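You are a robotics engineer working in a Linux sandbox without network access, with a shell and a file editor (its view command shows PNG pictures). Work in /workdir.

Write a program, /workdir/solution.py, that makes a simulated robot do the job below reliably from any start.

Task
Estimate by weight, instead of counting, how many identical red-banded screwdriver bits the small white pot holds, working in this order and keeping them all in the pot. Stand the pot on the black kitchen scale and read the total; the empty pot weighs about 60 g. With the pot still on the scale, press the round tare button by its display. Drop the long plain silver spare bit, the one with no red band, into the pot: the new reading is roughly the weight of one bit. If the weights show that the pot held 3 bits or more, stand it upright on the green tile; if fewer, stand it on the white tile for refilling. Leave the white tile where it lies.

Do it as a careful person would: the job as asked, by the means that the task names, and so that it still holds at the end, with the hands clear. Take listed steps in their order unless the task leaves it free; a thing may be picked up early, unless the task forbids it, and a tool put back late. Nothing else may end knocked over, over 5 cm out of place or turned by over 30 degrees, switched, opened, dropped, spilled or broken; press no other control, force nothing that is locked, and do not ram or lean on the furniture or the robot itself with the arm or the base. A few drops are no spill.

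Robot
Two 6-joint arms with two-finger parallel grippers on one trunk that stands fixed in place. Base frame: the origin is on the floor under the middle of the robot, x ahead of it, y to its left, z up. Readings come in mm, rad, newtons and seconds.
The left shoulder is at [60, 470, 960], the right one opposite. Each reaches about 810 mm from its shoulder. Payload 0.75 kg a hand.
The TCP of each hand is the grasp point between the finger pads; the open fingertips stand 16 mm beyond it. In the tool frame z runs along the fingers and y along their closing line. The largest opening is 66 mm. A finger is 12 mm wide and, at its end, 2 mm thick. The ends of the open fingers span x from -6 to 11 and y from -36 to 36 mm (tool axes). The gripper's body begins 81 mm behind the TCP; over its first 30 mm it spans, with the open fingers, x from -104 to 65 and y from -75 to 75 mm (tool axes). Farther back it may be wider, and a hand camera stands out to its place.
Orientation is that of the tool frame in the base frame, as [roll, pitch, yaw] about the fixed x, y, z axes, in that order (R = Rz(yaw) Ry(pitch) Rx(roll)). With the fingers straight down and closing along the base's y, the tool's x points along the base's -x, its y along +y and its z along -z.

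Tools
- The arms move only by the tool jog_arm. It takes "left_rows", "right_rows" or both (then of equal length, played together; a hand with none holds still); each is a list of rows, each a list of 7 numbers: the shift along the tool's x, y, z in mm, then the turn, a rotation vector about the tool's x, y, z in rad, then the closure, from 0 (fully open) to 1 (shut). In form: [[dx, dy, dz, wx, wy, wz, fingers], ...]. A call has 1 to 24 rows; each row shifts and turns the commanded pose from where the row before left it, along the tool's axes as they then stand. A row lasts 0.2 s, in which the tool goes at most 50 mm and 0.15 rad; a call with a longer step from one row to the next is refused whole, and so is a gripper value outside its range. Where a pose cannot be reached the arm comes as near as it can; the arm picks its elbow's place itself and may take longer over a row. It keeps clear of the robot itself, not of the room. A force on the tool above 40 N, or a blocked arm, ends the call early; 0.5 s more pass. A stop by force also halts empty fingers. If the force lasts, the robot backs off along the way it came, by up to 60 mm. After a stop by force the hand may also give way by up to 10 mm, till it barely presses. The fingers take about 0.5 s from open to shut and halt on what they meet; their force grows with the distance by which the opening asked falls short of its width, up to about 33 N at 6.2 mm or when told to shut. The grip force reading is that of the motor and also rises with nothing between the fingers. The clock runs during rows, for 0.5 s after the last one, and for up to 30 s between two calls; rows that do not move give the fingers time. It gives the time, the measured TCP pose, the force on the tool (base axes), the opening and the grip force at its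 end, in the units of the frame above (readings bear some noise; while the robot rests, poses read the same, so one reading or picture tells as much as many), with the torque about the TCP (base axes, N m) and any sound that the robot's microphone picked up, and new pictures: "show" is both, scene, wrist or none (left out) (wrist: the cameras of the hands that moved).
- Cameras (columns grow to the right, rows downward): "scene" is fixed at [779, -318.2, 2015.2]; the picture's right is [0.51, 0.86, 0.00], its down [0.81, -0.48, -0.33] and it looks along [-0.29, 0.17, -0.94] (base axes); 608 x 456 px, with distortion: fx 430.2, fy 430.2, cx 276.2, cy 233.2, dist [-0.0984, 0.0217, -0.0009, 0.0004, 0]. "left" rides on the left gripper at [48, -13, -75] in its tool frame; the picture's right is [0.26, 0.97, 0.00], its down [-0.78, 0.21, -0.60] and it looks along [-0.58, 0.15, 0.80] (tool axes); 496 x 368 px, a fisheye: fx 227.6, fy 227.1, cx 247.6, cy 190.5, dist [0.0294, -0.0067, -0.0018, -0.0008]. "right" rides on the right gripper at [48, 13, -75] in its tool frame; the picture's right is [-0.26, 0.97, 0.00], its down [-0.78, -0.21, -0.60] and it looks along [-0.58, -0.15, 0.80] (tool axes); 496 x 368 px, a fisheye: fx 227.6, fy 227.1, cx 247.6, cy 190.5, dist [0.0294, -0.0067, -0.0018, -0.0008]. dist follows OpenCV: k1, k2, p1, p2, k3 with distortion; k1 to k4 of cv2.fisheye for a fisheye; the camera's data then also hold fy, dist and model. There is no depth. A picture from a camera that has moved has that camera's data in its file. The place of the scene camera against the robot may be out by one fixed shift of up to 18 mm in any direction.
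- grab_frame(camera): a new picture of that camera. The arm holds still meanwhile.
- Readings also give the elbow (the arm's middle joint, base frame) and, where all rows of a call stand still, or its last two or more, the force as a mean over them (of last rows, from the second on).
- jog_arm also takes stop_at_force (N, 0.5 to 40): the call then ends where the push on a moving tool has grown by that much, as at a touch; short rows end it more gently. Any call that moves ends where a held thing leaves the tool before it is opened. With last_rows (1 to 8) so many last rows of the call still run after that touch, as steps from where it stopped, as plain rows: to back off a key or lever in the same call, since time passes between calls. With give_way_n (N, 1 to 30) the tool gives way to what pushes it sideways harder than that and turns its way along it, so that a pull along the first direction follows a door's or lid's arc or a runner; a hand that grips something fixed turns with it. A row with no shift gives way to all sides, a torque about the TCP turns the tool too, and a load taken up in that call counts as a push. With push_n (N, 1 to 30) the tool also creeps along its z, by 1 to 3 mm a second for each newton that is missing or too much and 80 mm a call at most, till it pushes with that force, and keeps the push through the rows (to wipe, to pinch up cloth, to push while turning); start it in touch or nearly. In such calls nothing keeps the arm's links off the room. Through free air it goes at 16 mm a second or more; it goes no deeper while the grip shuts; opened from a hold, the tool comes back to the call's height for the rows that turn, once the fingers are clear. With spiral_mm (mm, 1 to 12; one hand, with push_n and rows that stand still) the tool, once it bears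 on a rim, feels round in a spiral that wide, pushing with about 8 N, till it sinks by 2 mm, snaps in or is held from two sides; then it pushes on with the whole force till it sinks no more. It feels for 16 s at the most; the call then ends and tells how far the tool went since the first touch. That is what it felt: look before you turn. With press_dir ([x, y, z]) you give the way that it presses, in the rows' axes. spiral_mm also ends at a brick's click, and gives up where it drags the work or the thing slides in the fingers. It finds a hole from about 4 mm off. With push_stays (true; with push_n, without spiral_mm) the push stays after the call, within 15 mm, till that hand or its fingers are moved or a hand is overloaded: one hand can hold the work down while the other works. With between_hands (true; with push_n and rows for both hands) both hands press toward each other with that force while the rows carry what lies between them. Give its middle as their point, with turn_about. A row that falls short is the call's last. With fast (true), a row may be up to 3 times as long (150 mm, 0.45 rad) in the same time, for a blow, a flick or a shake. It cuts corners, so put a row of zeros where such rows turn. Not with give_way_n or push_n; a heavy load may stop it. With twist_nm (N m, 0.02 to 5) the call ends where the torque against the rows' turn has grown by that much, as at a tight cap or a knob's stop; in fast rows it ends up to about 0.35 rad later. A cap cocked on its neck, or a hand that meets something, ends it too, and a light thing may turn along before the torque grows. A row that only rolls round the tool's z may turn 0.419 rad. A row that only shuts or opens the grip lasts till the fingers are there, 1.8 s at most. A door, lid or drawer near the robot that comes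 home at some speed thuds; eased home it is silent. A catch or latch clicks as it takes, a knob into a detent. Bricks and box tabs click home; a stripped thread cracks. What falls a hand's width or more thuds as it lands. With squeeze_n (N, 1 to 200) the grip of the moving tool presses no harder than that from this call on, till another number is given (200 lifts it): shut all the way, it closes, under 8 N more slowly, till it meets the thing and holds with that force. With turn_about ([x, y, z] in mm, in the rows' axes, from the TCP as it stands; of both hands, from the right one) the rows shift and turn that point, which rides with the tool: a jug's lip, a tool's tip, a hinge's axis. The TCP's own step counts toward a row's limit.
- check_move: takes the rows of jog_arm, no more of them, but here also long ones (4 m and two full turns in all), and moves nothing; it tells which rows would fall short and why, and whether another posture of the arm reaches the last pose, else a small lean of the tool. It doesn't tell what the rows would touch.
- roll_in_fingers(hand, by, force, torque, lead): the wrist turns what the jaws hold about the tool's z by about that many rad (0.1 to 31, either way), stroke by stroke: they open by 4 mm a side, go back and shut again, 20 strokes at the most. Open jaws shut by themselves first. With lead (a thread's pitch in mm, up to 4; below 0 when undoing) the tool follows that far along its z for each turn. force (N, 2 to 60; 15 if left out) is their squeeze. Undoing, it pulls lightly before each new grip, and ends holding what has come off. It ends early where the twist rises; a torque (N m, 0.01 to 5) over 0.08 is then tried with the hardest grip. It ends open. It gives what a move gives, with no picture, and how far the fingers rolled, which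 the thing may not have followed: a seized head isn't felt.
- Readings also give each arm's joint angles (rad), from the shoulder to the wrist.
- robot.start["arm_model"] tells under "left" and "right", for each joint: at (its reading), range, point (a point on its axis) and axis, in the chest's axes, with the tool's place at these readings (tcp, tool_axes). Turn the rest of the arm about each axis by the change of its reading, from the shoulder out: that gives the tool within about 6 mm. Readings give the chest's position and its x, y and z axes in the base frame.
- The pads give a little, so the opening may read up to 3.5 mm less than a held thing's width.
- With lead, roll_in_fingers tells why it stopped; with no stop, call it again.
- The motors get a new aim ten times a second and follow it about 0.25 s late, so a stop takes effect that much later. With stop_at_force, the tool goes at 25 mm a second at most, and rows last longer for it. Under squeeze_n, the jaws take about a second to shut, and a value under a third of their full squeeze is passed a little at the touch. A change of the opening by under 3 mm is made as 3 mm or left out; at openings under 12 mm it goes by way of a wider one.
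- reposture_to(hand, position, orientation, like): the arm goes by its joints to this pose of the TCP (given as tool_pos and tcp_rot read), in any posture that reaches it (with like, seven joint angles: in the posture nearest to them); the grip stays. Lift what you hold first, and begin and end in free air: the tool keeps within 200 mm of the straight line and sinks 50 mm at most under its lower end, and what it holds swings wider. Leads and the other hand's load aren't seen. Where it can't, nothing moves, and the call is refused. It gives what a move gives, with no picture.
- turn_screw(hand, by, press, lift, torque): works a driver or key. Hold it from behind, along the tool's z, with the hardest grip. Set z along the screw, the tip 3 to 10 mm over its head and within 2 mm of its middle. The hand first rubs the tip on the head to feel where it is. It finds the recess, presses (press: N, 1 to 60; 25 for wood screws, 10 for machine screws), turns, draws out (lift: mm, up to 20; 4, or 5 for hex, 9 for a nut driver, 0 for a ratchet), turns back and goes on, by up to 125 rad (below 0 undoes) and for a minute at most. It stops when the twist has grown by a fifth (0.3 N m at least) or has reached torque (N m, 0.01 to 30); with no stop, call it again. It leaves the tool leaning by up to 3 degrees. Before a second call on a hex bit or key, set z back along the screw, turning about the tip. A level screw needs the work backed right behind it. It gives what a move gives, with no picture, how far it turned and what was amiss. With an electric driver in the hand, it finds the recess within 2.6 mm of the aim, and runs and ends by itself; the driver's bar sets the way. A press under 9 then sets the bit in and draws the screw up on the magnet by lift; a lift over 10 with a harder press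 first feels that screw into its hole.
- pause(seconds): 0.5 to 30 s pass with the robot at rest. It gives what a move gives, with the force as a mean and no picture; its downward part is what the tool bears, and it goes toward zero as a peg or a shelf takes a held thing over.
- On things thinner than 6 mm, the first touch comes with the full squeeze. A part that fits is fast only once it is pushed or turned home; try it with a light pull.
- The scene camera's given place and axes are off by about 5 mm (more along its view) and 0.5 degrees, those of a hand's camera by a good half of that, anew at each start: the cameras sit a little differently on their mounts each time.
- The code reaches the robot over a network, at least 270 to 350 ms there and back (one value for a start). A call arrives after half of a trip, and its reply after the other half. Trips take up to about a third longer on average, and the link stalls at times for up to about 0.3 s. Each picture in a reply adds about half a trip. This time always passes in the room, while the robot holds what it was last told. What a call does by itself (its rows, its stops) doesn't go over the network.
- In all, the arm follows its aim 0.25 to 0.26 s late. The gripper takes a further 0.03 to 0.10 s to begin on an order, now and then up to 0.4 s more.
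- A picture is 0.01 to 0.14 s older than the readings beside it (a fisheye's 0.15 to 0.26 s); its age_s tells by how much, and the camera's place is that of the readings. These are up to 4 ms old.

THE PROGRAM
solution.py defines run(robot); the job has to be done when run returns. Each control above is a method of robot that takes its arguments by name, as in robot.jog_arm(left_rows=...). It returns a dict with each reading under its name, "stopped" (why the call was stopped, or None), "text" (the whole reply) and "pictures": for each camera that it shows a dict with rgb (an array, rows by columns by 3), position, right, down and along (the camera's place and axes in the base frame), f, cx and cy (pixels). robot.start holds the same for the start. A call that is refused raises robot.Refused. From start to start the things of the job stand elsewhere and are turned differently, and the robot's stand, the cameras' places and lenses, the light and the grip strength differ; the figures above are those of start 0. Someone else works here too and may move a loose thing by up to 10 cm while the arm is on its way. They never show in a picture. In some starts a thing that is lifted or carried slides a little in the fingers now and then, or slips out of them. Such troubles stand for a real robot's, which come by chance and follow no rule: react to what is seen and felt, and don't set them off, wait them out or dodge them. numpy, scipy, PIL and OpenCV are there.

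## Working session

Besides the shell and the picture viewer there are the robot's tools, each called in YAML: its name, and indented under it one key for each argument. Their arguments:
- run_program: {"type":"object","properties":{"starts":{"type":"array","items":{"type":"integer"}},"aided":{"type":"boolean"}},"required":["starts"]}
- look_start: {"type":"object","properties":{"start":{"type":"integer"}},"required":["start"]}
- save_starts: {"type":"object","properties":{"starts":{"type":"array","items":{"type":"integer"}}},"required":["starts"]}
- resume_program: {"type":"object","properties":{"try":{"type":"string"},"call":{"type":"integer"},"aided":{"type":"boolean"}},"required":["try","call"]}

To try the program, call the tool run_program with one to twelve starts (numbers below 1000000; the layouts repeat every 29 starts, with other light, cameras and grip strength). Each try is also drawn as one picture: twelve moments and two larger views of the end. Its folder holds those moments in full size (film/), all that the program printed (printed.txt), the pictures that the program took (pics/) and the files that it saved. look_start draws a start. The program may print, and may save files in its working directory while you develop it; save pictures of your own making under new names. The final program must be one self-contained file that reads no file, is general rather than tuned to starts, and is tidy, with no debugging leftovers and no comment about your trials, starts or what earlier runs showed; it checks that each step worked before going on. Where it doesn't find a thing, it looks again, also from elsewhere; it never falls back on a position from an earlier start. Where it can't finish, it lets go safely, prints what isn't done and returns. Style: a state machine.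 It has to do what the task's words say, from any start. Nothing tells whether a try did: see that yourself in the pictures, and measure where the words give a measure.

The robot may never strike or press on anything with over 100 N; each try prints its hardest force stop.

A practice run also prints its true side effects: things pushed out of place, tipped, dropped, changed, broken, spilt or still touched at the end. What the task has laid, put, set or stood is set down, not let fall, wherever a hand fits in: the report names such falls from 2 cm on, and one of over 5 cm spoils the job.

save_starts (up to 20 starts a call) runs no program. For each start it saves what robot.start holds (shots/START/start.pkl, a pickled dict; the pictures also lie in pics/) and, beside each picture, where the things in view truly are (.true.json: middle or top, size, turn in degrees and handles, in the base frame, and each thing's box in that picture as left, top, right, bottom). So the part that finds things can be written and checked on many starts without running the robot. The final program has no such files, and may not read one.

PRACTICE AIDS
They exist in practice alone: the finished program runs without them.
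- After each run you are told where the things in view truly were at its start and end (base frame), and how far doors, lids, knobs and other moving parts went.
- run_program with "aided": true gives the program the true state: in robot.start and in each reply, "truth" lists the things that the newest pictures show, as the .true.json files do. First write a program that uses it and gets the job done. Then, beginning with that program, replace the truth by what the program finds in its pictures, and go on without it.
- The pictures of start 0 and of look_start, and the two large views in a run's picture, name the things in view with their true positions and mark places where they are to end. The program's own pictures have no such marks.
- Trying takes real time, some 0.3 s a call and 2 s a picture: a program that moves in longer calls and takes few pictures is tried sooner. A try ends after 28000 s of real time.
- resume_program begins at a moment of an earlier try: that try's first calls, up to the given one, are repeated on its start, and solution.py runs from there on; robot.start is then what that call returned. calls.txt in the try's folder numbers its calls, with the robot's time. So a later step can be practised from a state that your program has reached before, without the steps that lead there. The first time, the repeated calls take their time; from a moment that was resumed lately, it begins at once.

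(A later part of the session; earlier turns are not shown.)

View /tmp/a.png

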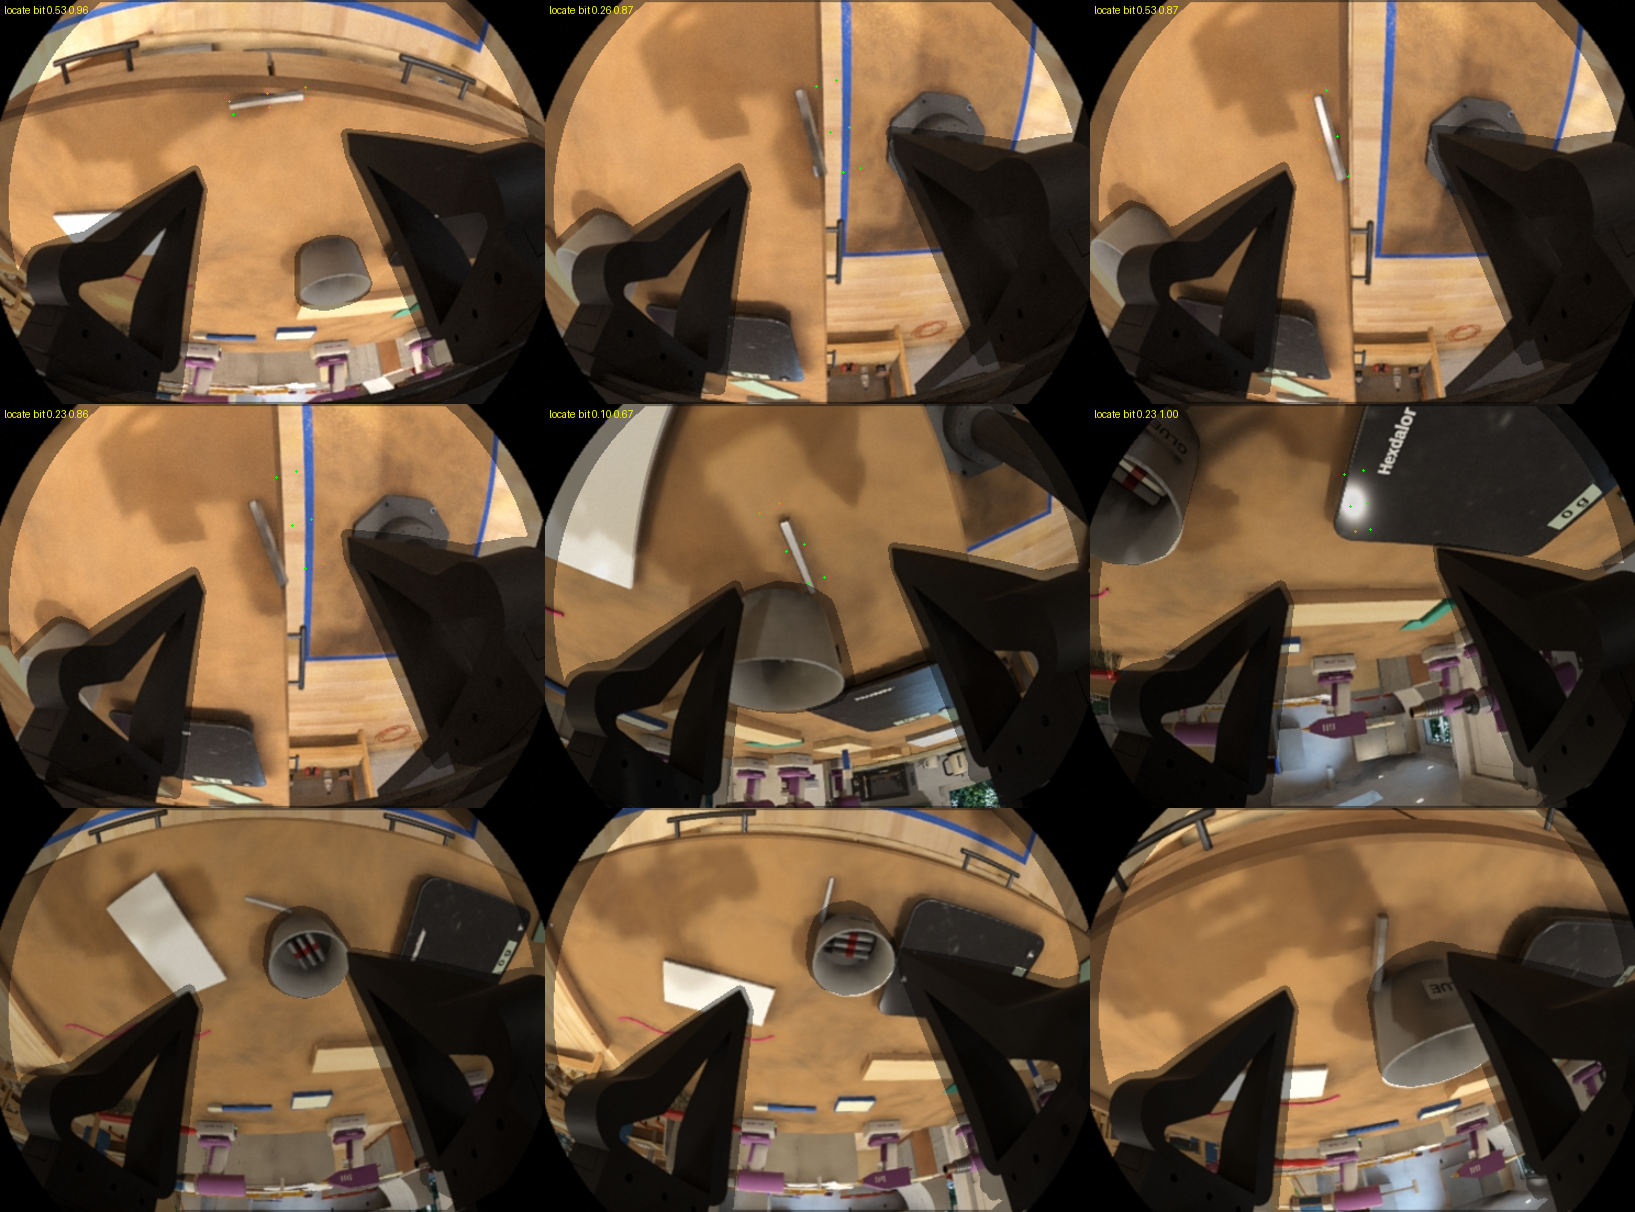

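```bash
cd /workdir && wc -l src/*.py && cat src/a_head.py src/b_view.py
```

```text
  134 src/a_head.py
  227 src/b_view.py
  168 src/c_search.py
   75 src/d_display.py
  284 src/e_arm.py
  216 src/f_plan.py
  492 src/g_job.py
 1596 total
"""Estimate by weight how many bits the pot holds, then stand it on the matching tile.

The scene camera finds the things roughly. Before a hand acts on a thing, the thing's outline
is fitted in that hand's camera, which also corrects the hand's read orientation. The job itself
is the state machine in class Job. Lengths are in mm and angles in rad, in the base frame.
"""
from collections import Counter
from dataclasses import dataclass
from enum import Enum
from functools import lru_cache
from itertools import product

import cv2
import numpy as np
from scipy.optimize import least_squares
from scipy.spatial.transform import Rotation

UP = np.array([0.0, 0.0, 1.0])
DEG = np.pi / 180

# The task.
EMPTY_POT_GRAMS = 60.0
ENOUGH_BITS = 3

# The things. A thing's own frame has its origin in the middle of its foot.
BENCH_Z, BENCH_EDGE = 860.0, 500.0
BENCH_X = (470.0, 830.0)            # the part of the room that is searched
BENCH_Y = (-760.0, 620.0)
POT_HEIGHT, POT_RIM, POT_FOOT, POT_WALL = 50.0, 39.5, 35.0, 2.0
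POT_SLOPE = (POT_RIM - POT_FOOT) / POT_HEIGHT
SCALE_SIZE, SCALE_HEIGHT, SCALE_CORNER = (170.0, 220.0), 18.0, 22.0
PAN_SIZE, PAN_MIDDLE = (146.0, 140.0), np.array([0.0, -18.0, SCALE_HEIGHT])
LOGO_MIDDLE = np.array([0.0, -92.0, SCALE_HEIGHT])
DISPLAY_SIZE, DISPLAY_MIDDLE = (61.0, 25.0), np.array([0.0, 86.3, 19.5])
BUTTON_TOP = np.array([-55.0, 86.0, 21.0])
TILE_SIZE, TILE_HEIGHT = (150.0, 74.0), 8.0
BIT_SIZE, BIT_HEIGHT = (50.0, 7.0), 6.4
TILES = ("green tile", "white tile")
TOPS = {"scale": SCALE_HEIGHT, "green tile": TILE_HEIGHT, "white tile": TILE_HEIGHT}
FOOTPRINTS = {"scale": (SCALE_SIZE, SCALE_CORNER), "pot": ((2 * POT_RIM,) * 2, POT_RIM), "bit": (BIT_SIZE, 0.0),
              "green tile": (TILE_SIZE, 0.0), "white tile": (TILE_SIZE, 0.0)}

# The gripper, in the tool frame; a finger's y counts from its gripping face.
FULL_OPENING = 66.0
FINGERTIP = np.array([3.8, 0.0, 16.0])
FINGER_EDGE = np.array([[16.0, 21.8, -25.0], [8.7, 0.3, 16.7], [-1.0, -0.1, 15.5], [-22.9, 6.0, -45.0]])
FINGER_SOLIDS = (
    np.array([[8.7, 0, 16.7], [-1, 0, 15.5], [19, 28, -37], [19, 5, -37], [-30, 8, -62], [-30, 32, -62]]),
    np.array([[x, y, z] for x, z in ((19, -37), (25, -42), (28, -48), (27, -56), (10, -75), (-20, -60))
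              for y in (3, 26)]),
)

# How far off a guess may be: sideways, in height, in lean, in yaw and in the turn of the camera.
FROM_ABOVE = (5.0, 2.0, 0.0, 4 * DEG, 0.0)
UNCALIBRATED = (12.0, 6.0, 0.0, 0.7 * DEG, 4 * DEG)
ROUGH = (11.0, 5.0, 0.0, 3 * DEG, 1.2 * DEG)
NEAR = (4.0, 3.0, 0.0, 2 * DEG, 1.0 * DEG)
LEANING = (10.0, 6.0, 9 * DEG, 0.0, 0.0)
IN_HAND = (4.0, 6.0, 0.0, 0.0, 5 * DEG)

# Moving.
GENTLE, FAST = 18.0, 38.0           # mm a row
CLEAR_HEIGHT = BENCH_Z + 130.0      # an empty hand travels at least this high
TILTS = np.arange(10, 56, 3) * DEG  # of the fingers from straight down
CARRY_HEIGHT = BENCH_Z + SCALE_HEIGHT + 19.0    # of the carried pot's foot
POT_GRIP_DEPTH, POT_OPENING, BIT_OPENING = 19.0, 42.0, 22.0
FULL_SQUEEZE, BIT_SQUEEZE = 200.0, 12.0         # N; a hard pinch can shoot the bit out of the fingertips


def turn(vector):
    """The rotation matrix (or matrices) of a rotation vector (or vectors)."""
    return Rotation.from_rotvec(vector).as_matrix()


def turn_vector(matrix):
    return Rotation.from_matrix(matrix).as_rotvec()


def heading(angle):
    return np.array([np.cos(angle), np.sin(angle), 0.0])


def level_distance(a, b):
    return float(np.hypot(*(np.asarray(a) - b)[:2]))


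def ramp(value, low, high):
    return np.clip((value - low) / (high - low), 0.0, 1.0)


class Setback(Exception):
    """A step did not work out."""


@dataclass
class Pose:
    place: np.ndarray
    axes: np.ndarray                # as columns

    def to_base(self, points):
        return np.asarray(points) @ self.axes.T + self.place

    def to_own(self, points):
        return (np.asarray(points) - self.place) @ self.axes

    @property
    def slant(self):
        """The angle between the pose's z and the vertical."""
        return np.arccos(min(abs(self.axes[2, 2]), 1.0))

    def shifted(self, shift):
        return Pose(self.place + shift, self.axes)

    def back(self, distance):
        return self.shifted(-distance * self.axes[:, 2])


@dataclass
class Thing(Pose):
    kind: str                       # "pot", "scale", "green tile", "white tile" or "bit"

    @classmethod
    def upright(cls, kind, place, yaw=0.0):
        return cls(place, turn(UP * yaw), kind)

    @property
    def yaw(self):
        return np.arctan2(self.axes[1, 0], self.axes[0, 0])

    def distance(self, points):
        """How far these points lie beyond the thing's footprint; below 0 over it."""
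        size, corner = FOOTPRINTS[self.kind]
        beyond = np.abs(self.to_own(points)[..., :2]) - np.array(size) / 2 + corner
        return np.linalg.norm(np.maximum(beyond, 0), axis=-1) + np.minimum(beyond.max(-1), 0) - corner


# ---------------------------------------------------------------------------------------------
# Pictures

class View:
    """A picture with its camera's pose, and the two features that tell things from the bench:
    how light a pixel is, and how pale (free of the bench's orange)."""

    def __init__(self, picture):
        self.lens = picture
        self.eye = np.array(picture["position"], float)
        self.axes = Rotation.from_matrix([picture[k] for k in ("right", "down", "along")]).as_matrix()
        self.pivot = self.eye
        self.from_hand = picture["model"] == "fisheye"
        self.rgb = np.asarray(picture["rgb"], np.float32)
        soft = cv2.GaussianBlur(self.rgb, (0, 0), 0.7)
        self.light = np.log(soft.mean(2) + 25)
        self.pale = np.log((soft[..., 2] + 20) / (soft[..., 0] + 20))
        self.hidden = np.ones(self.light.shape, np.float32)
        self.hidden[2:-2, 2:-2] = 0
        if self.from_hand:
            rows, columns = np.indices(self.light.shape)
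            height, width = self.light.shape
            self.hidden[np.hypot(columns - width / 2, rows - height / 2) > 0.485 * width] = 1

    def carry(self, old, new):
        """Move the camera along with a frame that goes from one pose to another."""
        self.eye, self.axes = new.to_base(old.to_own(self.eye)), self.axes @ old.axes @ new.axes.T

    def project(self, points):
        x, y, z = np.moveaxis((points - self.eye) @ self.axes.T, -1, 0)
        k = self.lens["dist"]
        if self.from_hand:
            radius = np.hypot(x, y) + 1e-9
            angle = np.minimum(np.arctan2(radius, z), 1.6)
            a2 = angle * angle
            gain = angle * (1 + a2 * (k[0] + a2 * (k[1] + a2 * (k[2] + a2 * k[3])))) / radius
            u, v = gain * x, gain * y
        else:
            x, y = x / z, y / z
            r2 = np.minimum(x * x + y * y, 2.0)
            gain = 1 + r2 * (k[0] + r2 * (k[1] + r2 * k[4]))
            u = gain * x + 2 * k[2] * x * y + k[3] * (r2 + 2 * x * x)
            v = gain * y + 2 * k[3] * x * y + k[2] * (r2 + 2 * y * y)
        return np.stack([self.lens["f"] * u + self.lens["cx"], self.lens["fy"] * v + self.lens["cy"]], -1)

    @staticmethod
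    def sample(image, pixels):
        """The image's values at a grid of pixels."""
        return cv2.remap(image, pixels.astype(np.float32), None, cv2.INTER_LINEAR,
                         borderMode=cv2.BORDER_REPLICATE)

    def hide(self, solid, margin=4):
        """Leave out of all fits what lies behind this convex solid."""
        share = np.linspace(0, 1, 5)[:, None, None, None]
        points = (solid[:, None] * share + solid[None] * (1 - share)).reshape(-1, 3)
        hull = cv2.convexHull(np.round(self.project(points)).astype(np.int32))
        cv2.fillConvexPoly(self.hidden, hull, 1.0)
        cv2.polylines(self.hidden, [hull], True, 1.0, 2 * margin)

    def normals(self, points, tangents):
        """Where outline points appear, and the outline's outward normals there."""
        pixels = self.project(points)
        along = self.project(points + 0.3 * tangents) - pixels
        along /= np.linalg.norm(along, axis=1)[:, None] + 1e-9
        return pixels, np.stack([-along[:, 1], along[:, 0]], 1)

    def contrast(self, pixels, normals, gains, gap):
        """How much each pixel looks like an outline of the kind that its gains describe
        (1 is a clear edge), and whether it is in sight."""
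        inner, outer = pixels - gap * normals, pixels + gap * normals
        light_in, light_out = self.sample(self.light, inner), self.sample(self.light, outer)
        paler = self.sample(self.pale, inner) - self.sample(self.pale, outer)
        line = self.sample(self.light, pixels) - np.maximum(light_in, light_out)
        strength = (np.maximum(gains[..., 0] * paler, 0) + np.maximum(gains[..., 1] * (light_in - light_out), 0)
                    + np.maximum(gains[..., 2] * line, 0))
        seen = self.sample(self.hidden, inner) + self.sample(self.hidden, outer) < 0.1
        return strength * seen, seen

    def edges(self, pixels, normals, gains, reach):
        """The best edge along each normal: its offset in pixels, its strength, and if in sight."""
        steps = np.arange(-reach - 0.5, reach + 0.6, 0.5)
        grid = pixels[:, None] + normals[:, None] * steps[:, None]
        strength, seen = self.contrast(grid, normals[:, None], gains[:, None], 1.5)
        best = (strength * np.exp(-0.5 * (steps / reach) ** 2))[:, 1:-1].argmax(1) + 1
        before, peak, after = (strength[np.arange(len(best)), best + i] for i in (-1, 0, 1))
        shift = np.clip(0.5 * (before - after) / np.minimum(before - 2 * peak + after, -1e-6), -1, 1)
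        return steps[best] + 0.5 * shift, peak, seen[:, len(steps) // 2]


# ---------------------------------------------------------------------------------------------
# Outlines: points, tangents (anticlockwise as the camera sees them) and gains for
# [paler inside, lighter inside, a thin light line], all in the thing's own frame.

def rectangle(size, middle, step, corner=0.0):
    """Points round a level rectangle, and its outward normals there."""
    points, normals = [], []
    for side in range(4):
        out, along = heading(side * np.pi / 2), heading((side + 1) * np.pi / 2)
        depth, half = size[side % 2] / 2, size[1 - side % 2] / 2 - max(corner, 1.5)
        for s in np.linspace(-half, half, max(3, int(2 * half / step))):
            points.append(out * depth + along * s)
            normals.append(out)
        for angle in np.linspace(0, np.pi / 2, 6)[1:-1] if corner else ():
            normals.append(heading(side * np.pi / 2 + angle))
            points.append(out * (depth - corner) + along * half + normals[-1] * corner)
    return np.array(points) + middle, np.array(normals)


def outline_part(points, tangents, gains):
    return points, tangents, np.broadcast_to(gains, (len(points), 3))


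def pot_outline(eye):
    angles = np.linspace(0, 2 * np.pi, 56, endpoint=False)
    out = np.stack([np.cos(angles), np.sin(angles), 0 * angles], 1)
    along = np.cross(UP, out)
    rim, foot = out * POT_RIM + UP * POT_HEIGHT, out * POT_FOOT
    facing = ((out - POT_SLOPE * UP) * (eye - rim)).sum(1) / np.linalg.norm(eye - rim, axis=1)
    far, near, gains = facing < 0, facing > 0.12, [5.0, 2.0, 0.0]
    parts = [outline_part(rim[far], along[far], gains),
             outline_part(foot[~far], along[~far], gains),
             outline_part((rim - out * POT_WALL / 2)[near], along[near], [0.0, 0.0, 8.0])]
    cosine = (POT_FOOT + POT_SLOPE * eye[2]) / max(np.hypot(*eye[:2]), 1e-6)
    for side in (1, -1) if abs(cosine) < 0.9 else ():
        flank = heading(np.arctan2(eye[1], eye[0]) + side * np.arccos(cosine))
        rise = flank * POT_SLOPE + UP
        heights = np.linspace(4, POT_HEIGHT - 4, 9)[:, None]
        parts.append(outline_part(flank * POT_FOOT + rise * heights, np.tile(side * rise, (9, 1)), gains))
    return parts


def scale_outline(eye):
    points, out = rectangle(SCALE_SIZE, UP * SCALE_HEIGHT, 6.0, SCALE_CORNER)
    side_shows = ((eye - points) * out).sum(1) > 0.25 * (eye[2] - SCALE_HEIGHT)
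    window, window_out = rectangle(DISPLAY_SIZE, DISPLAY_MIDDLE, 3.5)
    return [outline_part(points, np.cross(UP, out), np.where(side_shows[:, None], [4.0, 0, 0], [2.0, -2.0, 0])),
            outline_part(window, np.cross(UP, window_out), [0.0, 2.5, 0.0])]


def tile_outline(eye):
    points, out = rectangle(TILE_SIZE, UP * TILE_HEIGHT, 5.0)
    side_shows = ((eye - points) * out).sum(1) > 0.25 * eye[2]
    return [outline_part(points, np.cross(UP, out), np.where(side_shows[:, None], [0, 4.0, 0], [3.0, 2.0, 0]))]


def finger_outline(opening):
    points, tangents = [], []
    for side in (1, -1):
        corners = finger_points(FINGER_EDGE, opening, side)
        for a, b, shares in zip(corners, corners[1:], ((0.1, 0.93, 14), (0.2, 0.8, 5), (0.05, 0.75, 16))):
            points += [a + share * (b - a) for share in np.linspace(*shares)]
            tangents += [side * (b - a) / np.linalg.norm(b - a)] * shares[2]
    return np.array(points), np.array(tangents)


OUTLINES = {"pot": pot_outline, "scale": scale_outline, "green tile": tile_outline, "white tile": tile_outline}


def outline(thing, eye):
    return [np.concatenate(column) for column in zip(*OUTLINES[thing.kind](thing.to_own(eye)))]


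@dataclass
class Fit:
    thing: Thing
    camera_turn: np.ndarray         # how the camera is turned about its pivot from its given pose
    support: float                  # the share of the outline in sight that lies on an edge
    in_sight: float                 # the share of the outline that is in sight

    def project(self, view, points):
        """Where points of the thing's own frame appear."""
        return view.project((self.thing.to_base(points) - view.pivot) @ turn(self.camera_turn) + view.pivot)


def fit_outline(view, guess, spread, tries=1500):
    """Fit a thing's outline to a picture. Spread tells how far off the guess may be: sideways,
    in height, in lean, in yaw, and in the turn of the camera."""
    spread = np.diag(np.array(spread, float)[[0, 0, 1, 2, 2, 3, 4, 4, 4]])
    spread = spread[spread.any(1)]

    def placed(points, changes):
        changes = np.atleast_2d(changes) @ spread
        world = points @ (turn(changes[:, 3:6]) @ guess.axes).transpose(0, 2, 1)
        world += (guess.place + changes[:, :3] - view.pivot)[:, None]
        return world @ turn(changes[:, 6:]) + view.pivot

    def moved(change):
        return Thing(guess.place + (change @ spread)[:3], turn((change @ spread)[3:6]) @ guess.axes, guess.kind)

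    def traced(change):
        eye = turn((change @ spread)[6:]) @ (view.eye - view.pivot) + view.pivot
        points, tangents, gains = outline(moved(change), eye)
        world = placed(points, change)[0]
        return (points, gains, *view.normals(world, placed(points + tangents, change)[0] - world))

    def polish(change):
        for reach in (5.0, 3.0, 2.0):
            points, gains, pixels, normals = traced(change)
            offsets, strength, seen = view.edges(pixels, normals, gains, reach)
            targets = pixels + offsets[:, None] * normals
            weights = ramp(strength, 0.25, 0.8) * seen

            def misfit(trial):
                errors = ((view.project(placed(points, trial)[0]) - targets) * normals).sum(1)
                return np.r_[weights * errors / np.sqrt(1 + (3 * errors / reach) ** 2), 1.2 * trial]

            change = least_squares(misfit, change, max_nfev=8).x
        _, gains, pixels, normals = traced(change)
        offsets, strength, seen = view.edges(pixels, normals, gains, 3.0)
        on_edge = ramp(strength, 0.2, 0.5) * ramp(np.abs(offsets), 2.0, 1.0) * seen
        return Fit(moved(change), (change @ spread)[6:], on_edge.sum() / max(seen.sum(), 15), seen.mean())

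    random = np.random.default_rng(0)
    changes, best = random.normal(size=(tries, len(spread))), np.zeros(len(spread))
    size = np.ptp(traced(best)[2], axis=0).max()
    for gap, jitter in ((10.0, 0.35), (7.0, 0.2), (5.0, 0.1), (3.0, 0.05)):
        points, gains, _, normals = traced(best)
        strength, seen = view.contrast(view.project(placed(points[::2], changes)), normals[::2], gains[::2],
                                       np.clip(size / 12, 2.0, gap))
        score = (np.minimum(strength, 1.0) + 0.3 * ~seen).mean(1) - 0.004 * (changes ** 2).sum(1)
        leaders = changes[np.argsort(-score)[:tries // 40]]
        best = leaders[0]
        changes = np.repeat(leaders, 20, axis=0)
        changes[1:] += jitter * random.normal(size=changes[1:].shape) * random.uniform(size=(len(changes) - 1, 1))
    return max((polish(change) for change in leaders[:9:4]), key=lambda fit: fit.support * np.sqrt(fit.in_sight))
```

```bash
cd /workdir && cat src/c_search.py
```

```text
# ---------------------------------------------------------------------------------------------
# Searching a picture

class BenchMap:
    """A picture redrawn as a plan of the level at one height, with colours set against the usual ones."""

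    def __init__(self, view, height, step, x_range=BENCH_X, y_range=BENCH_Y):
        x, y = np.meshgrid(np.arange(*x_range, step), np.arange(*y_range, step))
        self.points, self.step = np.stack([x, y, np.full_like(x, height)], -1), step
        pixels = view.project(self.points)
        self.seen = view.sample(view.hidden, pixels) < 0.1
        redness = np.log(view.sample(view.rgb, pixels) + 20) @ [1.0, -1.0, 0.0]
        self.light, self.pale, self.red = (
            (feature - np.median(feature[self.seen])) * self.seen if self.seen.any() else 0 * feature
            for feature in (view.sample(view.light, pixels), view.sample(view.pale, pixels), redness))

    def mean(self, image, size, yaw=0.0, offset=(0.0, 0.0), disc=False):
        """For each place: the image's mean over a rectangle or disc laid there."""
        half = int((np.hypot(*size) / 2 + np.hypot(*offset)) / self.step) + 2
        x, y = np.meshgrid(*[np.arange(-half, half + 1) * self.step] * 2)
        u = x * np.cos(yaw) + y * np.sin(yaw) - offset[0]
        v = y * np.cos(yaw) - x * np.sin(yaw) - offset[1]
        beyond = np.hypot(u, v) - size[0] / 2 if disc else np.maximum(abs(u) - size[0] / 2, abs(v) - size[1] / 2)
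        kernel = ramp(beyond, self.step / 2, -self.step / 2)
        return cv2.filter2D(image.astype(np.float32), -1, (kernel / kernel.sum()).astype(np.float32),
                            borderType=cv2.BORDER_CONSTANT)

    def rim_mean(self, image, size, width, yaw=0.0, disc=False):
        """For each place: the image's mean over a band round a rectangle or disc laid there."""
        wider = (size[0] + 2 * width, size[1] + 2 * width)
        share = np.prod(size) / np.prod(wider)
        return (self.mean(image, wider, yaw, disc=disc) - share * self.mean(image, size, yaw, disc=disc)) / (1 - share)

    def peaks(self, score_at, yaws, count, apart):
        """The best places for a thing, as (score, point of the plan, yaw)."""
        scores = np.array([score_at(self, yaw) for yaw in yaws])
        best, found = np.where(self.seen, scores.max(0), -1.0), []
        for _ in range(count):
            row, column = np.unravel_index(best.argmax(), best.shape)
            found.append((best[row, column], self.points[row, column], yaws[scores[:, row, column].argmax()]))
            best[np.linalg.norm(self.points - self.points[row, column], axis=-1) < apart] = -1.0
        return found


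def scale_score(plan, yaw):
    dark = ramp(plan.light, -0.25, -0.55)
    colourless = np.maximum(ramp(plan.pale, 0.2, 0.45), dark)
    return (plan.mean(colourless, SCALE_SIZE, yaw) - plan.rim_mean(colourless, SCALE_SIZE, 20, yaw)
            + np.minimum(plan.mean(dark, SCALE_SIZE, yaw), 0.4) - 0.4)


def tile_score(plan, yaw):
    plain = ramp(plan.pale, 0.25, 0.45) * ramp(plan.light, -0.35, -0.1)
    return plan.mean(plain, TILE_SIZE, yaw) - plan.rim_mean(plain, TILE_SIZE, 14, yaw)


def pot_score(plan, yaw):
    plain = ramp(plan.pale, 0.12, 0.35) * ramp(plan.light, -0.6, -0.3)
    rim, floor = (2 * POT_RIM,) * 2, (POT_RIM,) * 2
    ring = plan.rim_mean(plain, floor, POT_RIM / 2, disc=True)
    bands = ramp(plan.mean(ramp(plan.red, 0.15, 0.4), floor, disc=True), 0.0, 0.06)
    return ring * (1 + 0.5 * bands) - plan.rim_mean(plain, rim, 18, disc=True)


def bit_score(plan, yaw, shine=0.5):
    """By how much a ridge of the bit's length is more silvery than all that lies round it."""
    silver = np.clip(plan.pale, -0.1, 0.55) + shine * np.clip(plan.light, -0.6, 0.4)
    length = BIT_SIZE[0]
    parts = [plan.mean(silver, (length / 4, 4), yaw, (share * length, 0)) for share in (-0.375, -0.125, 0.125, 0.375)]
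    beside = np.where(plan.seen, silver, 0.5)
    # An end that points at the bench's edge may have the floor behind it.
    beyond = beside * (plan.points[..., 0] > BENCH_EDGE + 8) if abs(np.cos(yaw)) > 0.35 else beside
    around = [plan.mean(beside, (length, 4), yaw, (0, side * 9.5)) for side in (1, -1)]
    around += [plan.mean(beyond, (12, 6), yaw, (side * (length / 2 + 8), 0)) for side in (1, -1)]
    return 0.7 * np.min(parts, 0) + 0.3 * np.mean(parts, 0) - np.max(around, 0)


@dataclass
class Look:
    """How a kind of thing is looked for."""
    score: object
    level: float                    # the height of what is seen of it, over its foot
    step: float                     # mm a cell of the plan
    yaws: np.ndarray
    count: int                      # of the candidates that are examined
    apart: float
    enough: tuple                   # the least support of a fit that is believed: [scene, hand camera]


LOOKS = {
    "scale": Look(scale_score, SCALE_HEIGHT, 4.0, np.arange(0, 180, 6) * DEG, 1, 100, (0.7, 0.7)),
    "green tile": Look(tile_score, TILE_HEIGHT, 3.0, np.arange(0, 180, 6) * DEG, 4, 80, (0.7, 0.7)),
    "white tile": Look(tile_score, TILE_HEIGHT, 3.0, np.arange(0, 180, 6) * DEG, 4, 80, (0.7, 0.7)),
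    "pot": Look(pot_score, POT_HEIGHT - 5, 3.0, np.zeros(1), 8, 30, (0.5, 0.55)),
    "bit": Look(bit_score, BIT_HEIGHT - 1, 1.5, np.arange(0, 180, 7.5) * DEG, 8, 18, (0.13, 0.17)),
}


def fit_bit(view, guess, spread):
    """Find the bit's ridge near a guess; its score is the fit's support."""
    level, reach = LOOKS["bit"].level, BIT_SIZE[0] / 2 + 15 + 2.5 * spread[0]
    plan = BenchMap(view, guess.place[2] + level, 0.75, *(guess.place[:2, None] + [-reach, reach]))
    near = np.linalg.norm(plan.points - guess.place - level * UP, axis=-1) < 2.5 * spread[0]

    def near_score(plan, yaw):
        # From close by the bit may mirror the dark hand, and is then pale without being light.
        return np.where(near, np.maximum(bit_score(plan, yaw), bit_score(plan, yaw, shine=0.0)), -1.0)

    (score, point, yaw), = plan.peaks(near_score, guess.yaw + np.arange(-12, 13, 2) * DEG, 1, 0)
    return Fit(Thing.upright("bit", point - level * UP, yaw), np.zeros(3), score, plan.seen.mean())


def fit_thing(view, guess, spread, tries=1500):
    return fit_bit(view, guess, spread) if guess.kind == "bit" else fit_outline(view, guess, spread, tries)


def greenness(view, fit):
    """0 for a white tile and 1 for a green one, judged where the glare is least."""
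    along, across = np.meshgrid(np.linspace(-65, 65, 20), np.linspace(-28, 28, 10))
    pixels = fit.project(view, np.stack([along, across, 0 * along + TILE_HEIGHT], -1))
    colours = np.log(view.sample(view.rgb, pixels) + 20)[view.sample(view.hidden, pixels) < 0.1]
    return ramp(np.percentile(colours @ [-0.5, 1.0, -0.5], 85), 0.03, 0.11) if len(colours) else 0.5


def believable(view, fit):
    kind = fit.thing.kind
    if kind in TILES and view.from_hand and (greenness(view, fit) > 0.35) != (kind == "green tile"):
        return False
    return fit.support > LOOKS[kind].enough[view.from_hand]


def surface_behind(eye, place, things):
    """Where the line of sight to a place of the bench meets the scale, a tile or else the bench."""
    for kind, top in TOPS.items():
        point = place + (eye - place) * top / (eye - place)[2]
        if kind in things and things[kind].distance(point) < 0:
            return point
    return place


def may_lie_there(thing, things):
    if thing.kind == "bit":
        in_pot = "pot" in things and things["pot"].distance(thing.place) < 5
        is_logo = "scale" in things and level_distance(things["scale"].to_base(LOGO_MIDDLE), thing.place) < 16
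        on_rim = any(abs(things[kind].distance(thing.place)) < 6 for kind in TOPS if kind in things)
        return thing.place[0] > BENCH_EDGE - 8 and not (in_pot or is_logo or on_rim)
    return thing.kind == "pot" or all(things[kind].distance(thing.place) > 25 for kind in TOPS if kind in things)


def search(view, kind, things, doubted):
    """Find a thing in a picture, given the other things and the finds that a closer look denied."""
    look, found = LOOKS[kind], []
    plan = BenchMap(view, BENCH_Z + look.level, look.step)
    for score, point, yaw in plan.peaks(look.score, look.yaws, look.count, look.apart):
        place = surface_behind(view.eye - look.level * UP, point - look.level * UP, things)
        for guess in [Thing.upright(kind, place, yaw + half) for half in (0, np.pi)[:1 + (kind == "scale")]]:
            if score < 0.1 or not may_lie_there(guess, things):
                continue
            fit = fit_thing(view, guess, *((ROUGH, 1000) if view.from_hand else (FROM_ABOVE, 400)))
            doubts = sum(other.kind == kind and level_distance(other.place, fit.thing.place) < 25 for other in doubted)
            rank = (fit.support + 0.5 * score) * 0.7 ** doubts
            if kind in TILES:
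                rank += 0.35 * greenness(view, fit) * (1 if kind == "green tile" else -1)
            if believable(view, fit) and fit.in_sight > 0.5 and doubts < 2 and may_lie_there(fit.thing, things):
                found.append((rank, fit.thing))
    return max(found, key=lambda option: option[0])[1] if found else None
```

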